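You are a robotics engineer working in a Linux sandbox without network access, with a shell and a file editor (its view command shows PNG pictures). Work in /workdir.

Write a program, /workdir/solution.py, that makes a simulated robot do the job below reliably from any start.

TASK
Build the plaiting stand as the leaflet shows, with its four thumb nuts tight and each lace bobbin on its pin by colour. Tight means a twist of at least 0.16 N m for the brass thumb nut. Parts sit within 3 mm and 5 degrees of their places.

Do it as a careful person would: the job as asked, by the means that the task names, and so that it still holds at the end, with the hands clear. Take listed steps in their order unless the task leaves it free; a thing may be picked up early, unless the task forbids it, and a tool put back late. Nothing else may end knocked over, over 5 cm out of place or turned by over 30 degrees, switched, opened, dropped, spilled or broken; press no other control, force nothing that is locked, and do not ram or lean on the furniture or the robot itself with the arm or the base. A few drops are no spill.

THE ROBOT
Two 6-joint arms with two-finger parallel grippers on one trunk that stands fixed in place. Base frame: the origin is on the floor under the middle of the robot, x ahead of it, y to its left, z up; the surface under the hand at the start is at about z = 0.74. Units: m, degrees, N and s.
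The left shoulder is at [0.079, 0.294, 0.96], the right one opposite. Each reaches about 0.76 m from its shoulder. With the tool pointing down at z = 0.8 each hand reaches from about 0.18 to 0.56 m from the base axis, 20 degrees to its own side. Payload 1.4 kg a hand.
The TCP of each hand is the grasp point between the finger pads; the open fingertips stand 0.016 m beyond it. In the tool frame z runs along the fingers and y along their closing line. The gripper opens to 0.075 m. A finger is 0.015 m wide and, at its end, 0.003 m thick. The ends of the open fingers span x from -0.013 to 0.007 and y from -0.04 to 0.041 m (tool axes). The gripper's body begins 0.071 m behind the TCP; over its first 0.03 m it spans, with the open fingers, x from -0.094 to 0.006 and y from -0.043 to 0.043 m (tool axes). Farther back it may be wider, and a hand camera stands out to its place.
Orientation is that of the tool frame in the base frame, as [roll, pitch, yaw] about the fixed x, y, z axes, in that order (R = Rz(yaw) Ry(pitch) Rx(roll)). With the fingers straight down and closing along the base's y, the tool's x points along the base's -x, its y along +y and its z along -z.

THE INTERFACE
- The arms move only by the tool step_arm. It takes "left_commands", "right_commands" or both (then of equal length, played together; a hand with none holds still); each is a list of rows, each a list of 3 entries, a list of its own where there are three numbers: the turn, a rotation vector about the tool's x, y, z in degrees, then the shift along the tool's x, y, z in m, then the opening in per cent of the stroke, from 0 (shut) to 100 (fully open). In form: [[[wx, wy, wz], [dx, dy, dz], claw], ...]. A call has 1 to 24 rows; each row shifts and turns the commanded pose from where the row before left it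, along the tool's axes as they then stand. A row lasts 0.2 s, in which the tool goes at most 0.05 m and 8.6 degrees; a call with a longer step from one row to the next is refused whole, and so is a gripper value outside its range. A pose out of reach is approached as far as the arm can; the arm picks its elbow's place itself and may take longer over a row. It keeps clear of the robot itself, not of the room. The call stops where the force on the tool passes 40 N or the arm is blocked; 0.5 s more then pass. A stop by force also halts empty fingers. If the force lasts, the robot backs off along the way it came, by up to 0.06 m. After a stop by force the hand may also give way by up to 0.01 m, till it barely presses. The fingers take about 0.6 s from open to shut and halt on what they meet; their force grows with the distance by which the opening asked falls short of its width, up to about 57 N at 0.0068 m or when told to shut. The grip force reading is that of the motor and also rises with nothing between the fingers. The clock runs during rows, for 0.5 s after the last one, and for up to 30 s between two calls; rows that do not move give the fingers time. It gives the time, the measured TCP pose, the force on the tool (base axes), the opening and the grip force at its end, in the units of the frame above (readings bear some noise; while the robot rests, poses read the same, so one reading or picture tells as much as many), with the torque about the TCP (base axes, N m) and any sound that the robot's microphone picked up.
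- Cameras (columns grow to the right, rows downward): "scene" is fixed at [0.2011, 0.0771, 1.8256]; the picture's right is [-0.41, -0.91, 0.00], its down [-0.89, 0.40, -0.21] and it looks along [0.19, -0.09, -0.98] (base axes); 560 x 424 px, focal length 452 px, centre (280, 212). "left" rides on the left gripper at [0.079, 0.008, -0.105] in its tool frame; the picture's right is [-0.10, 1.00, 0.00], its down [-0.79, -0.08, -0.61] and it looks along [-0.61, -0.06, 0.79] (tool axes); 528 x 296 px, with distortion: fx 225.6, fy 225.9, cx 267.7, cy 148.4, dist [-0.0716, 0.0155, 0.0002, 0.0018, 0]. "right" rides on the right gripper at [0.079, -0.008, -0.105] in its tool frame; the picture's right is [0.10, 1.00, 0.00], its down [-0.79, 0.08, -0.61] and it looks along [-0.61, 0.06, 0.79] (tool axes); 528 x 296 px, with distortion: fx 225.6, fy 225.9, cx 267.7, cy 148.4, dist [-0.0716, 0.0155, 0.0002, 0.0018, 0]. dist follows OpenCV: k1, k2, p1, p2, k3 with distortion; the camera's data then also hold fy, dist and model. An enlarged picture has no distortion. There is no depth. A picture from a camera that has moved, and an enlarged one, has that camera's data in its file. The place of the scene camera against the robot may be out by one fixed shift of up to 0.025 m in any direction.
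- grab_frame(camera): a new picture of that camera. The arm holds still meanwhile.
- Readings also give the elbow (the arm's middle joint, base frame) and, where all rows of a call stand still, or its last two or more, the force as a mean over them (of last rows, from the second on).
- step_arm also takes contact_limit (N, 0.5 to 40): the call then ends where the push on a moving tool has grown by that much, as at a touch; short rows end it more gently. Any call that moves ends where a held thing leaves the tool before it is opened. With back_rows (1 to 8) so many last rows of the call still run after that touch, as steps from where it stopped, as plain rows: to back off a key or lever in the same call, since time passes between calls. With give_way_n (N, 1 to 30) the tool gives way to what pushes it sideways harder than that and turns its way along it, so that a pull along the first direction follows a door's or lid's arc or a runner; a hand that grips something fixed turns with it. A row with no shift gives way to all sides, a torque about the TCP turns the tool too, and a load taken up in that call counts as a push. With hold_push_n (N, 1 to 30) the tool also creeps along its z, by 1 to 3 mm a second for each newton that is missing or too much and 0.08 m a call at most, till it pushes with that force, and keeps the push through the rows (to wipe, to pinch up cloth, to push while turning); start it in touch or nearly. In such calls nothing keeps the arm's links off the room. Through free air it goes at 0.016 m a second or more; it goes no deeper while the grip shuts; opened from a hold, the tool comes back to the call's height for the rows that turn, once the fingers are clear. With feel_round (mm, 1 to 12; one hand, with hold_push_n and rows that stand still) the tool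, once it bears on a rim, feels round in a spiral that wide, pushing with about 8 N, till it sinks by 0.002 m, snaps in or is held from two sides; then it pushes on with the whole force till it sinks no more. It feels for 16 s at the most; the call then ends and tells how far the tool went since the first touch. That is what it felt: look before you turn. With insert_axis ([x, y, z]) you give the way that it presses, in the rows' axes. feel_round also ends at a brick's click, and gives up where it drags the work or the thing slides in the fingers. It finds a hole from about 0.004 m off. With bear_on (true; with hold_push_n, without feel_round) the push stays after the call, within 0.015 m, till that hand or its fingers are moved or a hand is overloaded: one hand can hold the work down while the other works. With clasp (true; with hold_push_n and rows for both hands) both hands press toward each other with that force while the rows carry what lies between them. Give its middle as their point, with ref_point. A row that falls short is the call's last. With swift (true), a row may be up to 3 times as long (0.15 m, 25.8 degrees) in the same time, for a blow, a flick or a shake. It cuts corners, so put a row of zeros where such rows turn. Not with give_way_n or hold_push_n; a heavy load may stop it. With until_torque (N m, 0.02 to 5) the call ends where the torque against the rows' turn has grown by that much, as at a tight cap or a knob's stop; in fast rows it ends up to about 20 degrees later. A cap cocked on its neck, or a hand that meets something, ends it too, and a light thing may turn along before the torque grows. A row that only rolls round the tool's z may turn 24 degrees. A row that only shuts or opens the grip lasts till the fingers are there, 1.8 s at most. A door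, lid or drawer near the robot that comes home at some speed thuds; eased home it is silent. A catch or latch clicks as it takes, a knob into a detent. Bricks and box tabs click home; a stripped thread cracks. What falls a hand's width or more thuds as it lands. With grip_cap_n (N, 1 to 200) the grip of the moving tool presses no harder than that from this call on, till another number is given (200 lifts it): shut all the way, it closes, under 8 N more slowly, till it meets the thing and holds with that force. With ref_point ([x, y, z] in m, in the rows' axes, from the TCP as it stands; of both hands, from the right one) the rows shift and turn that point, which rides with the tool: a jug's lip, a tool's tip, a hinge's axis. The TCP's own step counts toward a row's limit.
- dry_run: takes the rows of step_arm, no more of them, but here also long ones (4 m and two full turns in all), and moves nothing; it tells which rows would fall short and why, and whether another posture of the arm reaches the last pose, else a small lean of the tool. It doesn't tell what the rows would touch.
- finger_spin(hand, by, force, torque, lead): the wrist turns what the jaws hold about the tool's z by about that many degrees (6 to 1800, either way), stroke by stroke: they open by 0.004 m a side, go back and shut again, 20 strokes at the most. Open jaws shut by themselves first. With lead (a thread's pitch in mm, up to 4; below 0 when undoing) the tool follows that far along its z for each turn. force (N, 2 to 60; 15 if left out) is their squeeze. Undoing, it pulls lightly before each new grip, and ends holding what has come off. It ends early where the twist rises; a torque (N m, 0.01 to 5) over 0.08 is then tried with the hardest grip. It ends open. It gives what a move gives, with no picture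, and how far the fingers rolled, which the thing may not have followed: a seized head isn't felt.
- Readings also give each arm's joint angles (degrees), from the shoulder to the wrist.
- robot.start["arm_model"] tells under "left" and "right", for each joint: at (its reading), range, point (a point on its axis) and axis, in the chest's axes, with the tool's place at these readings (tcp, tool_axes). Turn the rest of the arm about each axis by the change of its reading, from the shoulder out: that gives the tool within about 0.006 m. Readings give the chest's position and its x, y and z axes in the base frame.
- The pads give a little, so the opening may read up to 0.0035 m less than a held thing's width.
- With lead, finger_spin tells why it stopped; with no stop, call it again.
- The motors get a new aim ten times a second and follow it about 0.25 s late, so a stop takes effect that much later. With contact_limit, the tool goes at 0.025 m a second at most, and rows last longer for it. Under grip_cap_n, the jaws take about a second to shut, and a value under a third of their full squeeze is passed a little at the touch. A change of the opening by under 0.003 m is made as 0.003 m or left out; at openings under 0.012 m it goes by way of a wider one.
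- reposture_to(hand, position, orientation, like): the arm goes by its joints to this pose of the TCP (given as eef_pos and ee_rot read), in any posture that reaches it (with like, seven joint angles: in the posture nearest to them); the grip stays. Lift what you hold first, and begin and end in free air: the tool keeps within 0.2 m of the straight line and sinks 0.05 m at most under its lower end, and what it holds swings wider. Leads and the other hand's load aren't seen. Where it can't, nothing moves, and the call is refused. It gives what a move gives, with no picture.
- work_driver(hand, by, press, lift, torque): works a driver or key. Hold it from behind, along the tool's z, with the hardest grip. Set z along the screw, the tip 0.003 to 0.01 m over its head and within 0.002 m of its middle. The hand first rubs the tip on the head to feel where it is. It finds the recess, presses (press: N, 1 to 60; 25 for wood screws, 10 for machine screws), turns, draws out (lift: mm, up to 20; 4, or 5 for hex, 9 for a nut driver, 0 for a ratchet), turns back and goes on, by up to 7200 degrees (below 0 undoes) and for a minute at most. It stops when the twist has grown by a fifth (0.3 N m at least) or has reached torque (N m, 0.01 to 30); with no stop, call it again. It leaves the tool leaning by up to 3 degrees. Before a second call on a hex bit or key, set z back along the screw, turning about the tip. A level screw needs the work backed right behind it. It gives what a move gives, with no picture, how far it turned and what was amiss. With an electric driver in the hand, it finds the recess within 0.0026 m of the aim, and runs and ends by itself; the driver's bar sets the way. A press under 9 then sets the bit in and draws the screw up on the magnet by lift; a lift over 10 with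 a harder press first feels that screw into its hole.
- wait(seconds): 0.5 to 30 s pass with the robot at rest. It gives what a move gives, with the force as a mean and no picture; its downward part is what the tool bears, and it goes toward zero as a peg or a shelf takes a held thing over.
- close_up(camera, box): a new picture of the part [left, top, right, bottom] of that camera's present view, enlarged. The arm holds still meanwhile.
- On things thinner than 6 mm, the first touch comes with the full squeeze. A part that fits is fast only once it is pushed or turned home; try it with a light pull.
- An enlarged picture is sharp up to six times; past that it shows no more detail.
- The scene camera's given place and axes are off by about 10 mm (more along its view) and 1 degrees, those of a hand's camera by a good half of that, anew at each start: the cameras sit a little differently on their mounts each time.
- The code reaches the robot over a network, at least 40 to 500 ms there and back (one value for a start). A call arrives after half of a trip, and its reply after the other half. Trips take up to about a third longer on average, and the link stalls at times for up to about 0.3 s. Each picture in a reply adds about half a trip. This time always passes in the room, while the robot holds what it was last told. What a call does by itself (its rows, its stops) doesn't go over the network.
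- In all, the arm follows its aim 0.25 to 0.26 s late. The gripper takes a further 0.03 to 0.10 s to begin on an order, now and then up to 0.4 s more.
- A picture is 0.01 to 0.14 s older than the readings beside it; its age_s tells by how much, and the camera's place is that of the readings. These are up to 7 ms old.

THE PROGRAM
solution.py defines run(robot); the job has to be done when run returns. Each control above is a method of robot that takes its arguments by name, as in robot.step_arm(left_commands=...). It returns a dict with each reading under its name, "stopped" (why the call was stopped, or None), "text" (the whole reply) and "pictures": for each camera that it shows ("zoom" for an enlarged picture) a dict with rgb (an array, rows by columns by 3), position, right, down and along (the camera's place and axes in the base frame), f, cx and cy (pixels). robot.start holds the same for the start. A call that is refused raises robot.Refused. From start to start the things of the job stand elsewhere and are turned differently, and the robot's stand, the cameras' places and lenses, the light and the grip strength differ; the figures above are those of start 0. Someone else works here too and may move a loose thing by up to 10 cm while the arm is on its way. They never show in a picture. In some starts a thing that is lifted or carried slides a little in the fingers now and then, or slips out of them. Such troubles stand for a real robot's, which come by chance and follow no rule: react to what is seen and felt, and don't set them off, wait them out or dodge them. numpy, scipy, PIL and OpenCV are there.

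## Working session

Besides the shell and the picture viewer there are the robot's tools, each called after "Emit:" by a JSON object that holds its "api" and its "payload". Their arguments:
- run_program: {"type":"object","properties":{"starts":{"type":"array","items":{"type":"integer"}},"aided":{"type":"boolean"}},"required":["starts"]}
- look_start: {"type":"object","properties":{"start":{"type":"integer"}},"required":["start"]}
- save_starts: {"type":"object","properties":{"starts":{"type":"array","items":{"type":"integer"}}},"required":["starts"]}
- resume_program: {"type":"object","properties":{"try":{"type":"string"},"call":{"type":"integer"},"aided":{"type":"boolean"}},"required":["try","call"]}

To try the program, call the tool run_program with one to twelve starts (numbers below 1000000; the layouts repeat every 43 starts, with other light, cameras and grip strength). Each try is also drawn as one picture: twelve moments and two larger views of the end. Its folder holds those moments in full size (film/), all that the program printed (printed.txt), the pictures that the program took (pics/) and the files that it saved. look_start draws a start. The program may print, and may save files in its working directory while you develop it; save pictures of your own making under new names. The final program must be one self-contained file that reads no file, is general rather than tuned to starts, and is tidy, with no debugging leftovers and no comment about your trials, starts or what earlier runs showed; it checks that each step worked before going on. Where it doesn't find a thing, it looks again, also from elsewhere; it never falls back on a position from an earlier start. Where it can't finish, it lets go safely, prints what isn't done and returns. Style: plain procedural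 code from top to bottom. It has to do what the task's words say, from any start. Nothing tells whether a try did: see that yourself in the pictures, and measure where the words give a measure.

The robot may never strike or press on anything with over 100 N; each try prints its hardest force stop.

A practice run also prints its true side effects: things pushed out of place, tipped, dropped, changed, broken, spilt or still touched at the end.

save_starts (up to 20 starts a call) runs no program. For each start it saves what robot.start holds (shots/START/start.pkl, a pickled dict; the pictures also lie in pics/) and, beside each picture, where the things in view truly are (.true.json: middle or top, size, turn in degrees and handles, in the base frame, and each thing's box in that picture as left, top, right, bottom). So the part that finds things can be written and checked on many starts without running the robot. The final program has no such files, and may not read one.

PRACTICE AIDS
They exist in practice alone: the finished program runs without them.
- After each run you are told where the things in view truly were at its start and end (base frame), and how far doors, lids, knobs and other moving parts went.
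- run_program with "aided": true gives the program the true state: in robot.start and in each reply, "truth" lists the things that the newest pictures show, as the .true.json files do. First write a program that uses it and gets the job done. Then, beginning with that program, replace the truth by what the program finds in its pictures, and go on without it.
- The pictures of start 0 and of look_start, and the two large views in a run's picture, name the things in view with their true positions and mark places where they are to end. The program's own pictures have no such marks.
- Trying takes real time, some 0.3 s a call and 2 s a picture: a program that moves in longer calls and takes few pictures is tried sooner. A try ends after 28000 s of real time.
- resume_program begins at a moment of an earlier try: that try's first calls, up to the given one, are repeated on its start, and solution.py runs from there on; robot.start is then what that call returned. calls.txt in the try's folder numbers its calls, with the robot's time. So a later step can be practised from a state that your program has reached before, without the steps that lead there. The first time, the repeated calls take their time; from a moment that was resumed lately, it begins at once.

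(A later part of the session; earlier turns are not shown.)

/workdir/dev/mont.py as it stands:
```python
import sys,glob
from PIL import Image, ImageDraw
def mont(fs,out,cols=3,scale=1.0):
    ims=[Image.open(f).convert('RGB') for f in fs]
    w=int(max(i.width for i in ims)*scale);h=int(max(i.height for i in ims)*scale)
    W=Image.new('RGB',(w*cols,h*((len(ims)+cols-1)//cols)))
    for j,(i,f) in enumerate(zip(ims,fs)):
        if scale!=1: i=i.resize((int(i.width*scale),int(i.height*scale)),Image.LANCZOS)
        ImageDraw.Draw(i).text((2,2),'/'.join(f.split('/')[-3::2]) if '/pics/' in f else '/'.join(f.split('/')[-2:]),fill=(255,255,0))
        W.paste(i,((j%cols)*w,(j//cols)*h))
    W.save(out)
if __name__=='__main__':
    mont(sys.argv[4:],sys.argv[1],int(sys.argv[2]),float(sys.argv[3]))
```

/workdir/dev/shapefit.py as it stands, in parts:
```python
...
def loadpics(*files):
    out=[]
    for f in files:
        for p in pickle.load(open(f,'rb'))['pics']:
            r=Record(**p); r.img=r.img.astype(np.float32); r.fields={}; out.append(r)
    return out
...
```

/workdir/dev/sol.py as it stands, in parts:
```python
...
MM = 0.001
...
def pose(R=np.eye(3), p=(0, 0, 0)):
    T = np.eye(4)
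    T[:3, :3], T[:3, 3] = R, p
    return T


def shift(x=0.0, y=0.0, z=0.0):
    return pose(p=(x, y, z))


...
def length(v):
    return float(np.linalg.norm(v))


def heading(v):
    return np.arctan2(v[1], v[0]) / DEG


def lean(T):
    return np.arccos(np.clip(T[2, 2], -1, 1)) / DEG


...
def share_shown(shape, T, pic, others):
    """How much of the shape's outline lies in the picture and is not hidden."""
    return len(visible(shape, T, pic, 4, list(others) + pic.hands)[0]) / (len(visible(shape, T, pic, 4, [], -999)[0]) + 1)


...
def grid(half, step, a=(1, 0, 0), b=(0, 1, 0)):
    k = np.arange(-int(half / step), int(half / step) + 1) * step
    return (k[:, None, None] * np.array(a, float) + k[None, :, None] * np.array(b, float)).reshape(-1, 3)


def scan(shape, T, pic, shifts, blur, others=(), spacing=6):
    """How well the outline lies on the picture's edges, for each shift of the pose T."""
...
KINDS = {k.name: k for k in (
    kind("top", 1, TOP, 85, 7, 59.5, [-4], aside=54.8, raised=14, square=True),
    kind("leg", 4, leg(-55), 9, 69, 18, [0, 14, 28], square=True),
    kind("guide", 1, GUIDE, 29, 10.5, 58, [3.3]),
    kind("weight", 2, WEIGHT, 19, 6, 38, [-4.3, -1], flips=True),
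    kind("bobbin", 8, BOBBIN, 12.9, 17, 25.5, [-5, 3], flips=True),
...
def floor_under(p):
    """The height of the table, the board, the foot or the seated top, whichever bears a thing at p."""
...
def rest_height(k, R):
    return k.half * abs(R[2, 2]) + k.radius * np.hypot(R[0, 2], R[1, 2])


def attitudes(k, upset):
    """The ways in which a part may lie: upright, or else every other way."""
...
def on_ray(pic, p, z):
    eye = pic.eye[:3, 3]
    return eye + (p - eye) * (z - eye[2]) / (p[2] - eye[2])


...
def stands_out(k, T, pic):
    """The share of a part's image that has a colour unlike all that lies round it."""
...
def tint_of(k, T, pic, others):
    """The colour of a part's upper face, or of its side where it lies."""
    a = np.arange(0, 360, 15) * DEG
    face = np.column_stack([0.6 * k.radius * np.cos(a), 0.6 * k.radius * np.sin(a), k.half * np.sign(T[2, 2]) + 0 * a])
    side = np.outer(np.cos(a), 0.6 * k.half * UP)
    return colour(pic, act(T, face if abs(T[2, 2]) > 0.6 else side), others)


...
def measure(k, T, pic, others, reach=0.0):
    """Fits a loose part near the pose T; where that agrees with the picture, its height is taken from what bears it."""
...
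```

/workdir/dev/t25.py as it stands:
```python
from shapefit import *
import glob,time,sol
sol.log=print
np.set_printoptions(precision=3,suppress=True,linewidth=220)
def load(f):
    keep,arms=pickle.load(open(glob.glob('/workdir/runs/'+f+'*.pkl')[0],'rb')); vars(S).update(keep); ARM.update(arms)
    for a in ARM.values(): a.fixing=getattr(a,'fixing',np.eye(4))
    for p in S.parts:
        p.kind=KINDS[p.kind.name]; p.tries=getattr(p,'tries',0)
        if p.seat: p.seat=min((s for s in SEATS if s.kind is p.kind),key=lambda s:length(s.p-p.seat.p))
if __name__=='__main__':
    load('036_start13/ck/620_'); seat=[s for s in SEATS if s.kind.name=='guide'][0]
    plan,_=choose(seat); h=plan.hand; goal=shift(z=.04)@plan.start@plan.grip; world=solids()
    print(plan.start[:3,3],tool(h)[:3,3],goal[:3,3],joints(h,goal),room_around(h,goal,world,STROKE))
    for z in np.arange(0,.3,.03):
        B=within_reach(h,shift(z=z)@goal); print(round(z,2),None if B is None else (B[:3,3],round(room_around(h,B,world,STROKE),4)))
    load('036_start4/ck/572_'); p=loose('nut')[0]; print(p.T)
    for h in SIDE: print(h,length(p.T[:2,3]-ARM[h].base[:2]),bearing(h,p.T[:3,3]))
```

```bash
cd /workdir/runs/043_start37; grep -n "nut" log.txt | grep -v "hold\|in place" | cut -c1-170 | head -70; echo; grep -c "seen nut" log.txt; grep "seen nut" log.txt | awk '{print}' | cut -c1-150 | tail -30
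```

```text
100:   likely nut 0.29 [470.  18. 756.] 0
101:   seen nut 0.32 0.69 0.51 [468.  19. 760.] 0 [15. 35. 35.] 4 True False
102:   [039_seen_nut t=69.1]
117:   likely nut 0.51 [317. 243. 756.] 0
118:   seen nut 0.43 0.99 0.85 [321. 259. 746.] 0 [199. 174.  96.] 4 True True
119:   [045_seen_nut t=77.5]
129:   likely nut 1.02 [434. 352. 756.] 0
130:   likely nut 0.33 [510. 348. 756.] 0
131:   seen nut 0.77 0.99 1.0 [433. 350. 760.] 0 [256. 250. 133.] 4 True True
132:   [049_seen_nut t=88.8]
133:   seen nut 0.23 0.99 0.7 [513. 339. 760.] 0 [104.  75.  50.] 3 True True
134:   [050_seen_nut t=88.8]
136:   likely nut 1.03 [436. 405. 756.] 0
137:   likely nut 0.93 [436. 458. 756.] 0
138:   likely nut 0.65 [318. 255. 756.] 0
139:   seen nut 0.76 1.0 1.0 [434. 404. 760.] 0 [256. 216. 108.] 3 True True
140:   [052_seen_nut t=95.0]
141:   seen nut 0.81 0.78 0.97 [434. 456. 760.] 0 [256. 218. 112.] 2 True True
142:   [053_seen_nut t=95.0]
143:   seen nut 0.32 0.99 0.75 [321. 251. 746.] 0 [160. 120.  56.] 1 True True
144:   [054_seen_nut t=95.0]
151:   likely nut 0.27 [557. 677. 756.] 0
152:   likely nut 0.26 [636. 767. 756.] 0
153:   seen nut 0.33 0.99 0.69 [569. 687. 746.] 0 [72. 50. 13.] 1 True True
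154:   [058_seen_nut t=106.1]
155:   seen nut 0.21 0.99 0.58 [652. 790. 746.] 0 [256. 255. 177.] 1 True True
156:   [059_seen_nut t=106.1]
159:   likely nut 0.65 [612.   0. 762.] 45
160:   likely nut 0.63 [612.  17. 762.] 45
161:   seen nut 0.13 0.47 0.32 [620.   1. 764.] 22 [172. 131.  88.] 1 False True
162:   [062_seen_nut t=116.2]
163:   seen nut 0.15 0.35 0.34 [620.  20. 763.] 20 [151. 115.  80.] 1 False True
164:   [063_seen_nut t=116.2]
166:   likely nut 0.63 [358. -27. 762.] 45
167:   likely nut 0.46 [ 289. -135.  760.] 90
168:   seen nut 0.16 0.45 0.59 [367. -16. 760.] 0 [76. 57. 30.] 1 False True
169:   [065_seen_nut t=123.3]
170:   seen nut -0.18 0.89 0.05 [ 280. -135.  746.] 0 [130. 130. 134.] 1 True False
171:   [066_seen_nut t=123.3]
173:   likely nut 0.82 [316. 232. 760.] 90
174:   likely nut 0.76 [612. -57. 762.] 45
175:   seen nut 0.45 0.99 0.77 [320. 246. 746.] 0 [130. 105.  67.] 1 True True
176:   [068_seen_nut t=130.2]
177:   seen nut 0.23 0.41 0.68 [616. -53. 763.] 22 [198. 154. 104.] 1 False True
178:   [069_seen_nut t=130.2]
180:   likely nut 0.8 [318. 252. 762.] 45
181:   seen nut 0.28 0.95 0.85 [317. 250. 746.] 0 [165. 124.  55.] 1 True True
182:   [071_seen_nut t=142.4]
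184:   likely nut 0.86 [707. 681. 762.] 45
185:   likely nut 0.68 [692. 676. 762.] 45
186:   seen nut 0.28 0.99 0.68 [737. 693. 746.] 0 [42. 38. 21.] 1 False True
187:   [073_seen_nut t=148.9]
188:   seen nut 0.35 0.74 0.8 [705. 693. 750.] 22 [62. 54. 24.] 1 True True
189:   [074_seen_nut t=148.9]
193:   likely nut 0.43 [639. 718. 756.] 0
194:   likely nut 0.43 [639. 702. 756.] 0
195:   seen nut -0.04 0.99 0.36 [652. 723. 749.] 22 [238. 182.  53.] 1 True True
196:   [078_seen_nut t=164.1]
197:   seen nut 0.31 0.99 0.69 [651. 712. 746.] 0 [186. 127.  33.] 1 True True
198:   [079_seen_nut t=164.1]
200:   likely nut 0.33 [432. 444. 756.] 0
201:   seen nut 0.31 0.53 1.0 [435. 451. 760.] 0 [256. 247. 143.] 1 False True
202:   [081_seen_nut t=169.9]
206:   likely nut 0.33 [480. -39. 756.] 0
207:   likely nut 0.3 [547. -43. 756.] 0
208:   seen nut 0.32 0.75 0.8 [478. -49. 760.] 0 [41. 18. 17.] 1 True True
209:   [085_seen_nut t=186.8]
210:   seen nut 0.32 0.55 0.72 [544. -47. 760.] 0 [65. 34. 18.] 1 True True
211:   [086_seen_nut t=186.8]
213:   likely nut 0.35 [575. 621. 760.] 90

398
   seen nut 0.21 0.54 0.73 [522. 163. 791.] 0 [36. 20.  5.] 1 True True
   seen nut 0.35 0.98 0.49 [468. 181. 791.] 0 [243. 245. 242.] 1 False True
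   seen nut 0.36 0.99 0.79 [322. 250. 746.] 0 [149. 112.  51.] 1 True True
   seen nut 0.23 0.99 0.71 [527. 350. 760.] 0 [255. 227. 157.] 1 True True
   seen nut 0.12 0.89 0.31 [494. 161. 791.] 0 [44. 32. 26.] 1 True True
   seen nut 0.19 1.0 0.57 [520. 439. 760.] 0 [180. 138. 103.] 1 True True
   seen nut 0.29 0.99 0.75 [526. 348. 760.] 0 [242. 187. 127.] 1 True True
   seen nut 0.22 0.99 0.88 [659. 699. 746.] 0 [208. 147.  51.] 1 True True
   seen nut 0.19 0.56 0.76 [683. 720. 750.] 27 [256. 247. 131.] 1 True True
   seen nut 0.25 0.99 0.73 [528. 442. 760.] 0 [254. 202. 139.] 1 True True
   seen nut 0.54 0.33 0.95 [579. 194. 905.] 0 None 1 False False
   seen nut 0.18 0.71 0.63 [521.  81. 909.] 90 [250. 213. 164.] 1 False True
   seen nut 0.36 0.99 0.47 [614. 351. 760.] 0 [253. 223. 171.] 1 True True
   seen nut 0.0 0.6 0.31 [612. -25. 760.] 0 [67. 49. 34.] 1 False True
   seen nut 0.35 0.99 0.41 [468. 144. 791.] 0 [195. 190. 181.] 1 True False
   seen nut 0.26 0.98 0.32 [468. 161. 791.] 0 [205. 203. 192.] 1 False False
   seen nut 0.3 0.99 0.47 [601. 435. 765.] 88 [250. 187. 125.] 1 True True
   seen nut 0.25 0.99 0.4 [571. 435. 765.] 86 [255. 195. 131.] 1 True True
   seen nut 0.14 0.54 0.5 [507. 154. 791.] 0 [28. 17. 10.] 1 True True
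   seen nut 0.18 1.0 0.61 [520. 440. 760.] 0 [188. 147. 110.] 1 True True
   seen nut 0.24 0.99 0.51 [551. 347. 760.] 0 [248. 196. 132.] 1 True True
   seen nut 0.24 0.99 0.51 [558. 347. 760.] 0 [242. 190. 131.] 1 True True
   seen nut 0.29 0.99 0.43 [581. 706. 751.] 90 [249. 194.  81.] 1 True True
   seen nut 0.16 0.99 0.5 [632. 735. 746.] 0 [255. 255. 138.] 1 True True
   seen nut 0.54 0.27 0.96 [577. 127. 905.] 0 None 1 False False
   seen nut 0.34 0.43 0.9 [ 600. -117.  765.] 89 [82. 79. 79.] 1 False False
   seen nut 0.3 0.98 0.45 [487. 177. 797.] 48 [195. 181. 168.] 1 True False
   seen nut 0.17 0.96 0.62 [616. 351. 760.] 0 [255. 204. 142.] 1 True True
   seen nut 0.36 0.99 0.56 [613. 351. 760.] 0 [253. 228. 174.] 1 True True
   seen nut 0.2 0.42 0.48 [619.  38. 760.] 0 None 1 False False
```

View /workdir/runs/043_start37/film.png

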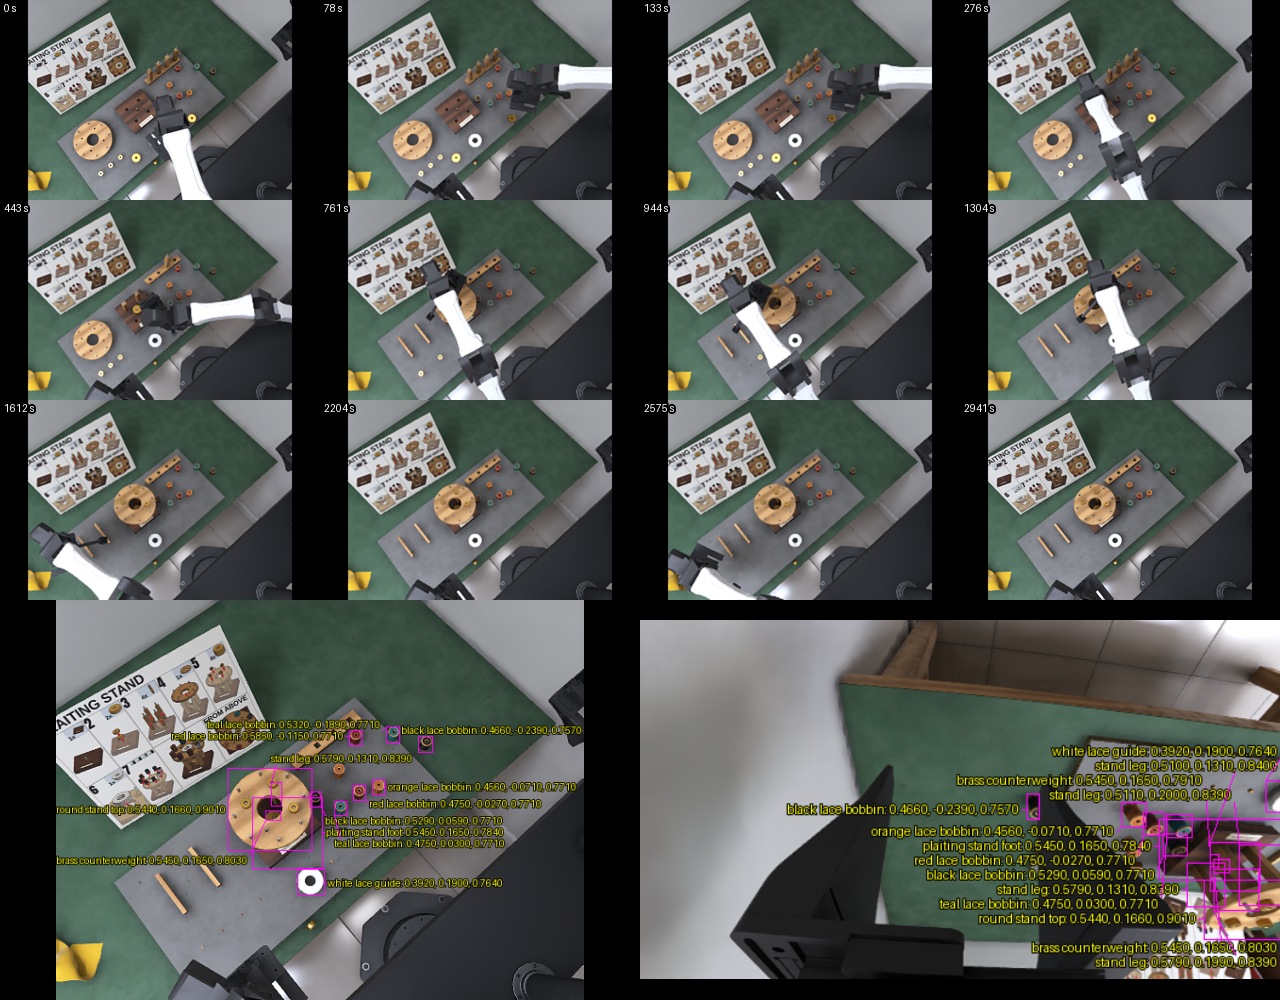

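```bash
cd /workdir; cat /tmp/mont.py; python3 /tmp/mont.py 043_start37 45 54 68 71; grep "seen nut" runs/043_start37/log.txt | grep "\[3[12][0-9]\. 2[45]" | cut -c1-100 | sort | tail -50
```

```text
import sys,glob
from PIL import Image, ImageDraw
run=sys.argv[1]; ims=[]
for n in sys.argv[2:]:
    f=glob.glob(f'/workdir/runs/{run}/dbg/{int(n):03d}_*.jpg')[0]; im=Image.open(f)
    for k in range(im.width//528):
        c=im.crop((528*k,0,528*k+528,296)); ImageDraw.Draw(c).text((4,4),f.split('/')[-1],fill=(255,255,0)); ims.append(c)
cols=2 if len(ims)<7 else 3
w=Image.new('RGB',(528*cols,296*((len(ims)+cols-1)//cols)))
for i,im in enumerate(ims): w.paste(im,(528*(i%cols),296*(i//cols)))
w.save('/tmp/v.png')
   seen nut 0.28 0.95 0.85 [317. 250. 746.] 0 [165. 124.  55.] 1 True True
   seen nut 0.29 0.99 0.77 [321. 250. 746.] 0 [173. 129.  61.] 1 True True
   seen nut 0.31 0.96 0.75 [320. 251. 746.] 0 [145. 108.  51.] 1 True True
   seen nut 0.32 0.97 0.74 [320. 250. 746.] 0 [151. 112.  54.] 1 True True
   seen nut 0.32 0.99 0.75 [321. 251. 746.] 0 [160. 120.  56.] 1 True True
   seen nut 0.32 0.99 0.8 [322. 251. 746.] 0 [143. 108.  48.] 1 True True
   seen nut 0.33 0.99 0.75 [320. 250. 746.] 0 [155. 116.  55.] 1 True True
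   seen nut 0.34 0.99 0.82 [321. 250. 746.] 0 [165. 123.  58.] 1 True True
   seen nut 0.36 0.99 0.79 [322. 250. 746.] 0 [149. 112.  51.] 1 True True
   seen nut 0.38 0.99 0.78 [321. 250. 746.] 0 [144. 107.  49.] 1 True True
   seen nut 0.42 0.99 0.85 [322. 259. 746.] 0 [202. 178. 101.] 1 True True
   seen nut 0.43 0.99 0.78 [320. 245. 746.] 0 [116.  98.  65.] 1 True True
   seen nut 0.43 0.99 0.85 [321. 259. 746.] 0 [199. 174.  96.] 4 True True
   seen nut 0.45 0.99 0.76 [321. 246. 746.] 0 [116. 101.  65.] 1 True True
   seen nut 0.45 0.99 0.77 [320. 246. 746.] 0 [130. 105.  67.] 1 True True
   seen nut 0.45 0.99 0.77 [321. 246. 746.] 0 [115.  97.  64.] 1 True True
   seen nut 0.45 0.99 0.85 [321. 259. 746.] 0 [185. 166.  96.] 1 True True
   seen nut 0.45 0.99 0.85 [321. 259. 746.] 0 [198. 171.  95.] 1 True True
   seen nut 0.45 0.99 0.9 [321. 252. 746.] 0 [135. 106.  93.] 1 True True
   seen nut 0.46 0.99 0.69 [321. 247. 746.] 0 [113. 101.  64.] 1 True True
   seen nut 0.46 0.99 0.85 [321. 258. 746.] 0 [185. 168.  95.] 1 True True
```

View /tmp/v.png

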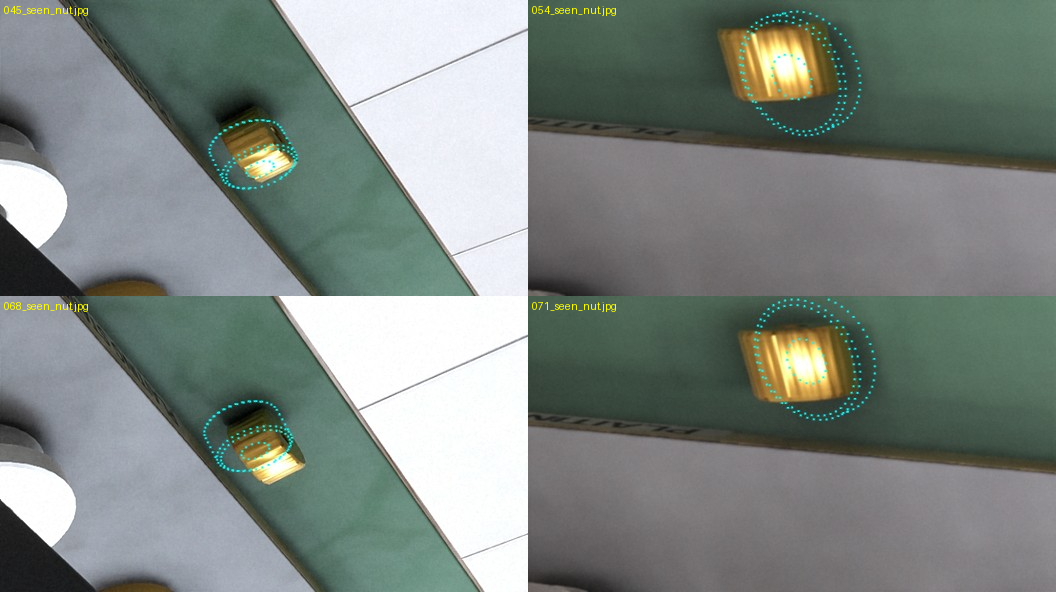

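```bash
cd /workdir/dev; cat > t50.py <<'EOF'
from t25 import *
import sys,os
sol.log=lambda *a: None
load('043_start37/ck/660_')
def examine2(k,p,pic,cover):
    shifts, tried = grid(0.008 + 0.1 * k.radius, 3 * length(p - pic.eye[:3, 3]) / pic.f), []
    for R in attitudes(k, False) + attitudes(k, True):
        T = pose(R, on_ray(pic, p, floor_under(p) + rest_height(k, R) + k.raised))
        scores = scan(k.shape, T, pic, shifts, 3.5, cover + pic.hands, 10)
        tried.append((scores.max() + 0.1 * (lean(T) < 1), shift(*shifts[scores.argmax()]) @ T))
    fits = [measure(k, T, pic, cover) for _, T in sorted(tried, key=lambda t: -t[0])[:6]]
    ray = (p - pic.eye[:3, 3]) / length(p - pic.eye[:3, 3])
    T,share=max(fits,key=lambda f:f[1])
    return T,share,abs(T[:3,2]@ray),stands_out(k,T,pic),share_shown(k.shape,T,pic,cover)
fs=sorted(glob.glob('/workdir/runs/043_start37/dbg/*seen_nut.pkl'),key=lambda f:int(os.path.basename(f).split('_')[0]))
part=int(sys.argv[1]); t0=time.time()
for f in fs[:200][part::2]:
    D=pickle.load(open(f,'rb')); pic=loadpics(f)[0]; T0=D['items'][0][1]; cover=D['others']
    T,share,e,so,sh=examine2(KINDS['nut'],T0[:3,3],pic,cover)
    tint=tint_of(KINDS['nut'],T,pic,cover)
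    if share>0.5 and e<=0.3: print(os.path.basename(f),round(share,2),'edge',round(e,2),'out',round(so,2),'shown',round(sh,2),(T[:3,3]/MM).round(),round(lean(T)),round(heading(T[:3,2])),None if tint is None else tint.round(),flush=True)
    if time.time()-t0>100: break
EOF
python3 t50.py 0 > /tmp/a.txt & python3 t50.py 1 > /tmp/b.txt; wait; sort -n /tmp/a.txt /tmp/b.txt
```

```text
045_seen_nut.pkl 0.55 edge 0.01 out 0.95 shown 0.99 [320. 249. 751.] 90 175 [154. 120.  57.]
050_seen_nut.pkl 0.57 edge 0.0 out 1.0 shown 0.99 [503. 332. 766.] 49 44 [71. 52. 35.]
063_seen_nut.pkl 0.66 edge 0.3 out 0.33 shown 0.14 [631.  15. 764.] 23 90 None
066_seen_nut.pkl 0.7 edge 0.05 out 0.63 shown 1.0 [ 289. -131.  751.] 90 180 [218. 231. 252.]
068_seen_nut.pkl 0.69 edge 0.18 out 1.0 shown 0.99 [317. 248. 750.] 90 -173 [170. 133.  63.]
069_seen_nut.pkl 0.68 edge 0.02 out 1.0 shown 0.89 [609. -59. 765.] 38 0 [207. 165. 117.]
073_seen_nut.pkl 0.54 edge 0.01 out 0.72 shown 0.99 [727. 687. 751.] 31 65 [35. 32. 19.]
079_seen_nut.pkl 0.63 edge 0.01 out 1.0 shown 0.99 [639. 698. 750.] 30 67 [131.  90.  38.]
085_seen_nut.pkl 0.6 edge 0.01 out 0.55 shown 0.66 [474. -63. 765.] 33 96 [69. 52. 38.]
086_seen_nut.pkl 0.55 edge 0.02 out 0.79 shown 0.76 [548. -47. 765.] 86 -13 [65. 35. 20.]
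088_seen_nut.pkl 0.77 edge 0.02 out 0.78 shown 0.76 [587. 632. 751.] 84 -38 [256. 256. 138.]
090_seen_nut.pkl 0.63 edge 0.01 out 1.0 shown 0.99 [639. 696. 750.] 30 68 [118.  81.  34.]
091_seen_nut.pkl 0.54 edge 0.02 out 0.63 shown 0.99 [656. 755. 751.] 33 107 [245. 207. 134.]
095_seen_nut.pkl 0.92 edge 0.03 out 0.71 shown 0.4 [626.  40. 766.] 47 90 [176. 157. 136.]
097_seen_nut.pkl 0.71 edge 0.04 out 0.75 shown 1.0 [ 345. -203.  752.] 59 90 [65. 54. 37.]
098_seen_nut.pkl 0.69 edge 0.04 out 0.95 shown 1.0 [ 400. -203.  752.] 59 90 [59. 50. 34.]
100_seen_nut.pkl 0.68 edge 0.04 out 0.69 shown 1.0 [ 486. -213.  766.] 51 90 [91. 94. 97.]
101_seen_nut.pkl 0.68 edge 0.04 out 0.56 shown 1.0 [ 499. -201.  752.] 51 90 [86. 90. 92.]
232_seen_nut.pkl 0.59 edge 0.02 out 0.91 shown 1.0 [522. 347. 765.] 90 -89 [255. 209. 150.]
241_seen_nut.pkl 0.78 edge 0.01 out 1.0 shown 0.99 [605. 342. 764.] 23 90 [197. 166. 123.]
244_seen_nut.pkl 0.69 edge 0.03 out 0.52 shown 0.71 [462. -75. 765.] 90 163 [78. 44. 26.]
246_seen_nut.pkl 0.63 edge 0.01 out 0.06 shown 0.99 [300. -82. 751.] 90 180 [70. 93. 82.]
247_seen_nut.pkl 0.6 edge 0.03 out 0.51 shown 0.99 [288. -77. 751.] 90 -180 [177. 180. 193.]
249_seen_nut.pkl 0.69 edge 0.17 out 1.0 shown 0.99 [317. 248. 750.] 90 7 [157. 122.  58.]
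250_seen_nut.pkl 0.66 edge 0.02 out 1.0 shown 0.92 [609. -84. 765.] 38 0 [211. 172. 124.]
252_seen_nut.pkl 0.76 edge 0.0 out 1.0 shown 0.99 [473. 188. 797.] 50 -1 [136. 120. 108.]
253_seen_nut.pkl 0.64 edge 0.02 out 1.0 shown 0.99 [532. 347. 765.] 89 90 [256. 253. 183.]
256_seen_nut.pkl 0.64 edge 0.02 out 1.0 shown 1.0 [576. 347. 765.] 89 90 [255. 210. 148.]
258_seen_nut.pkl 0.7 edge 0.03 out 1.0 shown 1.0 [532. 439. 765.] 87 -90 [215. 161. 108.]
259_seen_nut.pkl 0.69 edge 0.03 out 1.0 shown 1.0 [579. 439. 765.] 87 -90 [226. 172. 115.]
261_seen_nut.pkl 0.65 edge 0.03 out 1.0 shown 0.99 [586. 441. 765.] 84 -90 [255. 216. 145.]
262_seen_nut.pkl 0.64 edge 0.01 out 1.0 shown 0.99 [597. 441. 765.] 84 -90 [254. 196. 131.]
264_seen_nut.pkl 0.6 edge 0.02 out 1.0 shown 1.0 [527. 171. 911.] 49 -1 [128. 138. 133.]
265_seen_nut.pkl 0.8 edge 0.02 out 0.52 shown 0.59 [ 575. -121.  765.] 90 -148 [72. 24. 24.]
270_seen_nut.pkl 0.81 edge 0.01 out 0.44 shown 0.95 [609. 340. 764.] 23 91 [198. 167. 122.]
271_seen_nut.pkl 0.53 edge 0.0 out 0.57 shown 0.79 [607.  30. 766.] 49 0 [90. 69. 47.]
273_seen_nut.pkl 0.78 edge 0.02 out 1.0 shown 0.99 [602. 340. 764.] 22 90 [183. 151. 109.]
274_seen_nut.pkl 0.8 edge 0.02 out 0.44 shown 0.98 [609. 339. 764.] 22 90 [190. 156. 114.]
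277_seen_nut.pkl 0.7 edge 0.0 out 0.88 shown 0.99 [525. 428. 766.] 44 90 [197. 149. 103.]
278_seen_nut.pkl 0.71 edge 0.0 out 0.88 shown 0.99 [527. 338. 766.] 54 90 [67. 55. 41.]
281_seen_nut.pkl 0.66 edge 0.01 out 1.0 shown 0.99 [641. 696. 750.] 30 69 [115.  78.  31.]
284_seen_nut.pkl 0.54 edge 0.02 out 0.59 shown 0.99 [576. 677. 751.] 32 50 [113.  76.  28.]
288_seen_nut.pkl 0.68 edge 0.01 out 0.78 shown 0.99 [527. 431. 766.] 50 90 [201. 151. 100.]
291_seen_nut.pkl 0.65 edge 0.03 out 0.36 shown 0.8 [462. -78. 765.] 90 -27 [77. 43. 24.]
294_seen_nut.pkl 0.59 edge 0.02 out 0.67 shown 0.99 [475. -62. 765.] 90 179 [68. 68. 68.]
296_seen_nut.pkl 0.78 edge 0.02 out 1.0 shown 0.99 [605. 340. 764.] 23 90 [189. 157. 116.]
297_seen_nut.pkl 0.51 edge 0.0 out 0.56 shown 0.79 [608. -13. 766.] 49 0 [119.  89.  61.]
302_seen_nut.pkl 0.71 edge 0.01 out 1.0 shown 0.99 [599. 427. 766.] 45 90 [189. 139.  92.]
303_seen_nut.pkl 0.67 edge 0.02 out 0.51 shown 0.93 [609. -34. 766.] 48 0 [243. 181. 117.]
306_seen_nut.pkl 0.66 edge 0.0 out 0.58 shown 0.65 [581. 629. 751.] 38 43 [256. 256. 137.]
308_seen_nut.pkl 0.63 edge 0.01 out 1.0 shown 0.99 [640. 697. 750.] 30 68 [127.  89.  39.]
309_seen_nut.pkl 0.64 edge 0.01 out 1.0 shown 0.99 [640. 696. 750.] 30 69 [125.  86.  37.]
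311_seen_nut.pkl 0.63 edge 0.02 out 1.0 shown 1.0 [524. 428. 766.] 56 90 [72. 50. 33.]
312_seen_nut.pkl 0.71 edge 0.01 out 0.95 shown 1.0 [609. 428. 766.] 56 90 [69. 50. 35.]
314_seen_nut.pkl 0.71 edge 0.01 out 0.74 shown 0.52 [578. 431. 766.] 50 90 [193. 142.  92.]
315_seen_nut.pkl 0.62 edge 0.01 out 0.78 shown 0.99 [526. 431. 766.] 50 90 [191. 142.  95.]
317_seen_nut.pkl 0.51 edge 0.03 out 0.57 shown 0.77 [609. -29. 766.] 48 0 [155. 120.  81.]
320_seen_nut.pkl 0.58 edge 0.02 out 0.65 shown 0.73 [ 623. -168.  766.] 51 90 [150. 118.  80.]
323_seen_nut.pkl 0.53 edge 0.0 out 0.63 shown 0.91 [ 626. -166.  766.] 46 90 [202. 160. 114.]
324_seen_nut.pkl 0.7 edge 0.03 out 0.62 shown 1.0 [ 658. -202.  752.] 51 90 [86. 88. 91.]
329_seen_nut.pkl 0.55 edge 0.01 out 1.0 shown 1.0 [318. 254. 751.] 87 11 [165. 125.  55.]
332_seen_nut.pkl 0.61 edge 0.03 out 0.57 shown 1.0 [528. 350. 766.] 55 -90 [209. 155. 107.]
335_seen_nut.pkl 0.51 edge 0.02 out 0.64 shown 0.99 [654. 707. 752.] 43 -11 [228. 173.  53.]
337_seen_nut.pkl 0.62 edge 0.03 out 0.56 shown 0.99 [534. 440. 766.] 60 -90 [256. 228. 158.]
342_seen_nut.pkl 0.75 edge 0.02 out 1.0 shown 0.99 [605. 345. 764.] 23 91 [192. 160. 118.]
343_seen_nut.pkl 0.77 edge 0.02 out 0.16 shown 0.51 [586. 345. 764.] 23 91 [178. 149. 107.]
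345_seen_nut.pkl 0.71 edge 0.0 out 1.0 shown 0.76 [613. -35. 765.] 41 0 [201. 157. 104.]
351_seen_nut.pkl 0.68 edge 0.02 out 1.0 shown 0.99 [569. 438. 765.] 87 -90 [255. 199. 133.]
352_seen_nut.pkl 0.71 edge 0.02 out 1.0 shown 0.99 [592. 438. 765.] 87 -90 [252. 192. 127.]
355_seen_nut.pkl 0.6 edge 0.04 out 0.56 shown 1.0 [577. 349. 766.] 55 -90 [241. 185. 126.]
357_seen_nut.pkl 0.65 edge 0.0 out 0.95 shown 0.99 [592. 359. 765.] 39 -90 [216. 164. 110.]
361_seen_nut.pkl 0.54 edge 0.03 out 0.62 shown 0.99 [545. 664. 752.] 44 46 [255. 223. 108.]
363_seen_nut.pkl 0.73 edge 0.02 out 0.64 shown 0.6 [ 605. -116.  766.] 54 0 [64. 48. 38.]
366_seen_nut.pkl 0.77 edge 0.08 out 0.35 shown 0.15 [558. 134. 794.] 23 -52 [82. 60. 48.]
367_seen_nut.pkl 0.83 edge 0.01 out 0.66 shown 0.66 [496. 172. 796.] 86 179 [76. 54. 47.]
369_seen_nut.pkl 0.81 edge 0.01 out 0.48 shown 0.99 [610. 341. 764.] 23 90 [200. 169. 125.]
370_seen_nut.pkl 0.55 edge 0.0 out 0.58 shown 0.79 [608.  30. 766.] 49 0 [104.  80.  55.]
375_seen_nut.pkl 0.71 edge 0.17 out 1.0 shown 0.99 [318. 249. 750.] 90 6 [158. 121.  58.]
376_seen_nut.pkl 0.67 edge 0.18 out 1.0 shown 0.99 [318. 249. 750.] 90 -173 [166. 130.  64.]
381_seen_nut.pkl 0.62 edge 0.01 out 0.81 shown 1.0 [525. 349. 765.] 88 -90 [256. 204. 147.]
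384_seen_nut.pkl 0.63 edge 0.02 out 0.96 shown 1.0 [521. 440. 765.] 88 -90 [201. 151. 101.]
385_seen_nut.pkl 0.52 edge 0.01 out 0.72 shown 0.99 [726. 688. 750.] 31 64 [42. 37. 21.]
390_seen_nut.pkl 0.79 edge 0.02 out 0.45 shown 0.99 [609. 340. 764.] 22 90 [180. 149. 109.]
391_seen_nut.pkl 0.79 edge 0.02 out 0.47 shown 0.99 [609. 340. 764.] 22 90 [189. 156. 113.]
396_seen_nut.pkl 0.62 edge 0.01 out 0.06 shown 1.0 [300. -89. 751.] 90 180 [70. 95. 84.]
397_seen_nut.pkl 0.71 edge 0.03 out 0.96 shown 1.0 [ 288. -132.  751.] 90 180 [235. 247. 255.]
399_seen_nut.pkl 0.69 edge 0.18 out 1.0 shown 0.99 [318. 249. 750.] 90 -173 [148. 115.  56.]
402_seen_nut.pkl 0.75 edge 0.03 out 1.0 shown 1.0 [472. 191. 797.] 50 -1 [145. 128. 116.]
403_seen_nut.pkl 0.66 edge 0.03 out 1.0 shown 0.99 [531. 347. 765.] 89 90 [256. 249. 179.]
405_seen_nut.pkl 0.66 edge 0.02 out 1.0 shown 1.0 [604. 347. 765.] 89 90 [255. 208. 149.]
406_seen_nut.pkl 0.63 edge 0.0 out 0.82 shown 1.0 [582. 350. 765.] 89 -90 [256. 230. 164.]
408_seen_nut.pkl 0.68 edge 0.04 out 1.0 shown 1.0 [547. 440. 765.] 87 -90 [239. 179. 120.]
409_seen_nut.pkl 0.67 edge 0.03 out 1.0 shown 1.0 [576. 440. 765.] 87 -90 [255. 195. 131.]
411_seen_nut.pkl 0.62 edge 0.01 out 1.0 shown 1.0 [521. 440. 765.] 84 -90 [256. 204. 143.]
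412_seen_nut.pkl 0.64 edge 0.03 out 1.0 shown 0.99 [582. 440. 765.] 84 -90 [256. 214. 145.]
420_seen_nut.pkl 0.78 edge 0.02 out 0.59 shown 0.99 [610. 342. 764.] 22 90 [189. 157. 113.]
421_seen_nut.pkl 0.54 edge 0.0 out 0.6 shown 0.79 [608.  31. 766.] 47 0 [100.  75.  52.]
423_seen_nut.pkl 0.8 edge 0.02 out 0.59 shown 0.97 [611. 342. 764.] 22 90 [190. 159. 115.]
424_seen_nut.pkl 0.8 edge 0.02 out 0.64 shown 0.97 [611. 342. 764.] 22 91 [199. 169. 123.]
428_seen_nut.pkl 0.69 edge 0.0 out 1.0 shown 0.99 [527. 427. 766.] 45 90 [196. 149. 102.]
429_seen_nut.pkl 0.68 edge 0.01 out 1.0 shown 0.99 [528. 337. 766.] 54 90 [64. 53. 39.]
436_seen_nut.pkl 0.58 edge 0.02 out 0.63 shown 0.99 [575. 681. 751.] 31 52 [113.  77.  30.]
440_seen_nut.pkl 0.68 edge 0.01 out 0.78 shown 0.99 [527. 430. 766.] 50 90 [194. 145.  96.]
443_seen_nut.pkl 0.67 edge 0.03 out 0.38 shown 0.83 [461. -80. 765.] 90 -27 [78. 42. 24.]
446_seen_nut.pkl 0.61 edge 0.02 out 0.66 shown 0.99 [476. -62. 765.] 90 178 [70. 69. 69.]
448_seen_nut.pkl 0.8 edge 0.01 out 0.59 shown 0.99 [609. 340. 764.] 23 91 [190. 159. 115.]
449_seen_nut.pkl 0.51 edge 0.0 out 0.58 shown 0.79 [607.  30. 766.] 49 0 [97. 72. 48.]
454_seen_nut.pkl 0.71 edge 0.02 out 1.0 shown 0.99 [538. 428. 766.] 45 90 [192. 144.  98.]
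455_seen_nut.pkl 0.65 edge 0.02 out 0.51 shown 0.93 [609. -34. 766.] 48 0 [236. 176. 114.]
460_seen_nut.pkl 0.65 edge 0.01 out 1.0 shown 0.99 [641. 697. 750.] 30 69 [123.  86.  36.]
461_seen_nut.pkl 0.54 edge 0.02 out 0.62 shown 0.99 [656. 756. 751.] 33 107 [242. 209. 139.]
463_seen_nut.pkl 0.7 edge 0.0 out 0.96 shown 1.0 [610. 428. 766.] 55 90 [67. 48. 34.]
466_seen_nut.pkl 0.76 edge 0.0 out 0.85 shown 0.59 [577. 431. 766.] 50 90 [182. 132.  87.]
467_seen_nut.pkl 0.69 edge 0.01 out 0.78 shown 0.99 [528. 431. 766.] 50 90 [190. 141.  94.]
472_seen_nut.pkl 0.71 edge 0.04 out 0.93 shown 1.0 [ 397. -203.  752.] 59 90 [56. 44. 30.]
473_seen_nut.pkl 0.61 edge 0.02 out 0.71 shown 0.63 [ 613. -165.  765.] 41 1 [90. 71. 49.]
475_seen_nut.pkl 0.69 edge 0.04 out 0.57 shown 0.96 [ 467. -202.  752.] 51 90 [ 98. 101. 104.]
476_seen_nut.pkl 0.7 edge 0.03 out 0.37 shown 0.81 [ 642. -153.  766.] 48 0 [162. 143. 122.]
481_seen_nut.pkl 0.52 edge 0.01 out 1.0 shown 1.0 [318. 254. 751.] 88 12 [214. 172.  87.]
482_seen_nut.pkl 0.69 edge 0.01 out 1.0 shown 1.0 [525. 438. 765.] 87 -91 [256. 223. 155.]
490_seen_nut.pkl 0.69 edge 0.0 out 0.96 shown 0.74 [673. 715. 751.] 39 -25 [256. 256. 132.]
491_seen_nut.pkl 0.62 edge 0.03 out 0.56 shown 0.99 [532. 441. 766.] 61 -90 [255. 209. 145.]
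497_seen_nut.pkl 0.77 edge 0.02 out 1.0 shown 0.99 [607. 343. 764.] 23 90 [188. 157. 114.]
498_seen_nut.pkl 0.77 edge 0.01 out 0.48 shown 0.98 [611. 343. 764.] 23 90 [185. 154. 114.]
502_seen_nut.pkl 0.72 edge 0.01 out 0.24 shown 0.78 [ 278. -252.  751.] 89 13 [90. 87. 82.]
```

```bash
cd /workdir/dev; for s in 31 32 36 40; do echo == $s; python3 brief.py 043_start$s | grep -i "trouble\|held up" | cut -c1-900; done; echo == 41;  python3 brief.py 043_start41 | grep "top\[\|bobbin\[right [45]5" | cut -c1-2200
```

```text
== 31
 top[left 30] i0.78(0.5,0.9,0.5) g1.1 c59.7 |H250 a(2.1,-0.5,1.3) a(4.4,-0.4,1.9) a(-1.9,2.2,1.4) a(-1.5,1.4,1.1) s27.1 HOLD0.74(-1.6,-0.1,-2.2,-0.0,0.2,-0.0) a(-2.3,1.3,1.2) s26.6 a(-4.5,3.3,1.3) s27.1 HOLD0.74(-1.6,-0.1,-2.2,-0.0,0.2,-0.0) a(-5.4,3.2,0.8) s26.6 a(-4.1,4.2,1.3) s27.1 HOLD0.75(-1.6,-0.1,-2.3,-0.0,0.1,0.0) a(-9.1,5.0,0.3) s25.7 a(-7.7,4.5,0.8) s26.4 a(-6.7,5.2,0.3) s26.2 a(-1.3,-0.8,1.6) s27.1 HOLD0.75(-1.6,-0.1,-2.2,-0.0,0.2,-0.0) a(-8.0,6.9,0.6) s26.1 a(-6.7,6.0,0.9) s26.2 a(-6.6,1.6,0.8) s26.5 a(-7.4,3.4,0.7) s26.1 |H300 a(5.9,-1.2,1.8) a(-0.9,1.9,1.6) a(0.3,0.8,1.6) a(-2.1,1.9,1.3) a(-2.1,1.4,1.6) a(-3.1,2.9,1.2) a(-4.8,2.3,1.3) a(-3.5,1.5,1.2) a(-1.9,0.5,1.5) a(-4.7,0.9,1.0) a(-1.4,-0.5,1.9) a(-3.3,-0.0,1.8) a(-2.1,2.6,1.6) a(-3.8,3.4,1.6) a(-5.6,0.5,1.3) a(-4.0,1.9,1.2) TROUBLE THE TOP DOES NOT GO ONTO ITS SEAT =trouble@334/539s
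 nut[left 20] i0.82(0.8,0.9,-0.2) g-0.1 c19.7 |H658 a(-0.6,0.0,-8.7) a(0.6,-0.1,-0.0) a(-0.9,-0.5,-8.4) TROUBLE THE NUT DOES NOT GO ONTO ITS SEAT =trouble@669/1471s
 bobbin[right 55] i0.81(0.3,0.1,-0.5) TROUBLE THE WAY TO THE BOBBIN IS BLOCKED =trouble@935/2138s
 TROUBLE THE RIGHT HAND DID NOT GET THROUGH =trouble@938/2151s
 TROUBLE THE RIGHT HAND DID NOT GET THROUGH =trouble@942/2167s
== 32
 bobbin[left 20] i0.86(1.0,0.6,-0.2) g0.6 c0.0 TROUBLE THE BOBBIN IS NOT WELL BETWEEN THE FINGERS =trouble@826/2033s
== 36
 leg[left 45] i0.87(0.4,2.6,-0.5) TROUBLE THE LEFT HAND DID NOT GET THROUGH =trouble@160/282s
 leg[left 55] i0.83(5.5,2.1,-0.4) TROUBLE THE LEFT HAND DID NOT GET THROUGH =trouble@166/296s
== 40
 TROUBLE NO WAY IS OPEN TO TAKE A NUT =trouble@505/1136s
== 41
 top[left 10] i0.84(0.8,2.4,-0.0) g-0.7 c60.0 |H266 a(0.1,-1.6,-2.3) s18.6 s16.9 s16.6 STAND0.2/0.85(1.6,-1.6,0.8,0.0,0.1,-0.3) STAND0.27/0.86(4.5,-2.8,0.8,0.1,0.1,-0.1) SEEK STAND 0.33 [10.6 -8.9  0.6 -0.   0.  -2.9] TROUBLE THE STAND IS NOT WHERE IT WAS =trouble@276/579s
 bobbin[right 45] i0.86(-1.2,0.8,-0.4) g-0.4 c24.0 |H868 a(-0.3,-1.0,-0.2) a(-0.9,0.1,2.3) a(-2.8,-2.8,0.5) s18.4 a(-1.8,-1.6,1.1) s18.1 a(-0.3,-2.5,3.2) HOLD0.64(-2.8,0.0,-1.8,0.0,0.1,-0.0) a(-6.3,-6.1,1.8) s18.1 s18.2 a(-3.5,-3.5,2.5) a(-5.4,-6.4,-0.4) s18.0 a(-2.6,-3.1,1.2) s18.2 a(-1.0,-1.4,2.1) |H910 a(0.6,-0.6,0.5) STAND0.49/0.53(-0.5,-0.6,-0.4,0.0,0.0,-0.1) a(-1.8,-2.4,1.3) a(-2.6,-2.1,2.6) a(-3.8,-3.9,2.4) a(-3.8,-4.5,2.8) HOLD0.65(-2.3,0.0,-1.8,0.0,0.2,-0.0) a(-5.2,-5.2,1.3) s18.3 a(-6.1,-4.9,2.4) a(-4.1,-6.5,1.4) s18.1 a(-1.8,-2.1,0.6) s18.0 a(-1.7,-1.7,2.7) HOLD0.64(-2.3,0.0,-1.9,-0.0,0.1,0.0) TROUBLE THE BOBBIN DOES NOT GO ONTO ITS SEAT =trouble@945/2469s
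 bobbin[right 55] i0.82(-3.5,-1.1,-0.0) g0.4 c23.8 HOLD0.71(5.0,0.1,-2.6,0.1,-1.2,-0.3) |H991 a(3.3,4.7,-0.8) a(2.6,2.8,-0.6) a(2.8,2.5,-0.5) a(1.2,1.4,-0.5) a(1.5,1.8,-0.3) a(1.2,1.5,-0.3) a(0.9,0.8,-0.4) a(0.6,1.3,-0.4) a(0.2,1.2,-0.4) a(-0.0,0.3,-0.4) |H1027 a(3.1,3.9,-1.0) s11.1 s10.7 P0.3(-0.0,0.0,1.1) P0.28(-0.0,-0.1,1.4) P0.41(0.1,0.1,0.8) P0.2(0.1,0.1,-1.5) TROUBLE THE BOBBIN IS NOT ON ITS SEAT =trouble@1042/2711s
```

```bash
cd /workdir/runs; grep -n "hover_top" -A14 043_start41/log.txt | cut -c1-170; grep -n "set_top" -A26 043_start41/log.txt | cut -c1-150 | grep "\[[0-9]*_\|stand"; echo; grep -n "hover_bobbin" -A28 043_start41/log.txt | sed -n '45,90p' | cut -c1-190
```

```text
335:== checkpoint hover_top: call 266 t=562.1 wall=18:04:28 cpu=122
336-   attempt 0 [ 0.1 -1.6 -2.3] offset [0. 0. 0.] drift [-1.7  2.3  0.3  0.6  0.3 -0.3] [1.6, -0.6, 5.0] 565.6
337-   sink [ 1.6 -5.1 18.6] [0.4, -0.5, 2.2]
338-   sink [ 2.6 -9.9 16.9] [0.0, 1.5, 2.6]
339-   sink [  3.  -11.7  16.6] [1.2, 1.4, 7.7]
340-   stand 2.0 0.2 0.85 [ 1.6  -1.65  0.77  0.04  0.05 -0.26]
341-   [105_stand t=575.6]
342-   stand 4.0 0.27 0.86 [ 4.46 -2.79  0.8   0.05  0.12 -0.12]
343-   [106_stand t=575.6]
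344-   seek stand 0.33 [10.6 -8.9  0.6 -0.   0.  -2.9]
345-   [107_seek t=575.6]
346-TROUBLE the stand is not where it was
347-== checkpoint trouble: call 276 t=579.0 wall=18:05:21 cpu=124
348-== checkpoint set_top: call 277 t=580.4 wall=18:05:23 cpu=124
349-plan nut left tilt 10 cost 6.4 yaws -90 -30 lean 0 0 width 0.021
352-   [108_inspect_nut t=587.8]
357-   stand 3.0 0.23 0.56 [ 6.36 -0.11  1.58  0.02  0.12 -0.17]
358-   [109_stand t=611.5]
359-   stand 4.0 0.25 0.56 [ 6.48 -0.32  2.01  0.01  0.14  0.05]
360-   [110_stand t=611.5]
361-   seek stand 0.76 [-0.3  1.2  0.6 -0.   0.  -0.5]
362-   [111_seek t=611.5]
363-   stand 3.0 0.75 0.57 [ 0.64 -0.43  0.08  0.01  0.   -0.  ]
364-   [112_stand t=619.7]
366-   [113_hold t=619.7]
369-   stand 1.0 0.57 0.54 [ 0.54 -0.34  0.22  0.01  0.01 -0.04]
370-   [114_stand t=625.9]
372-   [115_hold t=625.9]

905-   hold 0.61 0.8 [-0.14  0.02  0.34 -0.   -0.12  0.  ]
906-   [235_hold t=2350.5]
907-      seen [-0.5  0.2  2.4]
908-   attempt 2 [-2.8 -2.8  0.5] offset [-2.7 -2.7 -0. ] drift [-0.4 -1.1 -8.  -0.7  0.6  0.1] [0.5, 0.6, 0.2] 2355.7
909-   sink [-0.9 -0.9 18.4] [2.1, 1.9, 0.7]
910-   stand 1.0 0.63 0.57 [ 0.64 -0.28  0.31  0.01  0.01 -0.02]
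911-   [236_stand t=2356.9]
912-   hold 0.64 0.79 [-0.16  0.01  0.23 -0.   -0.1   0.  ]
913-   [237_hold t=2356.9]
914-      seen [-1.4 -0.3  0. ]
915-   attempt 3 [-1.8 -1.6  1.1] offset [-1.2 -1.5 -0. ] drift [ 0.1 -0.7 -8.  -0.7  0.6  0.1] [1.2, 0.7, 0.9] 2362.0
916-   sink [-0.8 -0.7 18.1] [1.8, 1.7, 1.0]
917-   stand 1.0 0.67 0.58 [-0.05  0.08  0.17  0.01 -0.01 -0.03]
918-   [238_stand t=2363.4]
919-   hold 0.67 0.79 [-0.11  0.01  0.21  0.   -0.11 -0.  ]
920-   [239_hold t=2363.4]
921-      seen [-0.6 -0.6 -0.1]
922-   attempt 4 [-0.3 -2.5  3.2] offset [-1.2 -1.8 -0. ] drift [-0.1 -0.7 -8.  -0.7  0.6  0.1] [0.6, 0.3, 1.0] 2368.4
923-   stand 1.0 0.6 0.54 [ 0.2  -0.53 -0.33  0.01  0.   -0.08]
--
966:== checkpoint hover_bobbin: call 910 t=2410.7 wall=19:49:16 cpu=291
967-   attempt 0 [ 0.6 -0.6  0.5] offset [0. 0. 0.] drift [ 0.8 -1.5 -5.8 -0.3  0.2  0.3] [-0.3, -1.9, -0.2] 2414.3
968-   stand 1.0 0.49 0.53 [-0.48 -0.59 -0.43  0.01  0.   -0.1 ]
969-   [254_stand t=2414.3]
970-   hold 0.68 0.8 [ 0.03 -0.   -0.02  0.01 -0.02 -0.01]
971-   [255_hold t=2414.3]
972-      seen [1.  0.1 0.9]
973-   attempt 1 [-1.8 -2.4  1.3] offset [-2.1 -2.1 -0. ] drift [ 1.  -1.8 -5.8 -0.3  0.2  0.3] [-0.4, 1.0, -0.1] 2419.4
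974-   stand 1.0 0.57 0.56 [ 0.12 -0.13 -0.24 -0.01  0.   -0.01]
975-   [256_stand t=2419.4]
976-   hold 0.68 0.8 [ 0.    0.   -0.01  0.01 -0.03 -0.01]
977-   [257_hold t=2419.4]
978-      seen [-1.9 -2.3  1.6]
979-   attempt 2 [-2.6 -2.1  2.6] offset [-3.3 -3.  -0. ] drift [ 1.  -2.  -5.8 -0.3  0.2  0.3] [2.0, 3.0, 1.6] 2424.5
980-   stand 1.0 0.58 0.56 [ 0.33  1.08  0.4  -0.01 -0.    0.01]
981-   [258_stand t=2424.5]
982-   hold 0.7 0.8 [ 0.    0.   -0.    0.01 -0.02 -0.01]
983-   [259_hold t=2424.5]
984-      seen [-2.9 -3.2  2.2]
985-   attempt 3 [-3.8 -3.9  2.4] offset [-4.2 -3.9 -0. ] drift [ 1.2 -1.7 -5.8 -0.3  0.2  0.3] [0.1, 0.0, -0.5] 2429.7
986-   stand 1.0 0.6 0.55 [-0.36 -0.6  -0.43  0.01 -0.01 -0.05]
987-   [260_stand t=2429.7]
988-   hold 0.69 0.8 [ 0.01 -0.   -0.02  0.01 -0.01 -0.01]
989-   [261_hold t=2429.7]
990-      seen [-3.5 -3.2  2.9]
991-   attempt 4 [-3.8 -4.5  2.8] offset [-4.5 -4.5 -0. ] drift [ 1.3 -1.8 -5.8 -0.3  0.2  0.3] [-0.3, 0.6, 0.1] 2434.8
```

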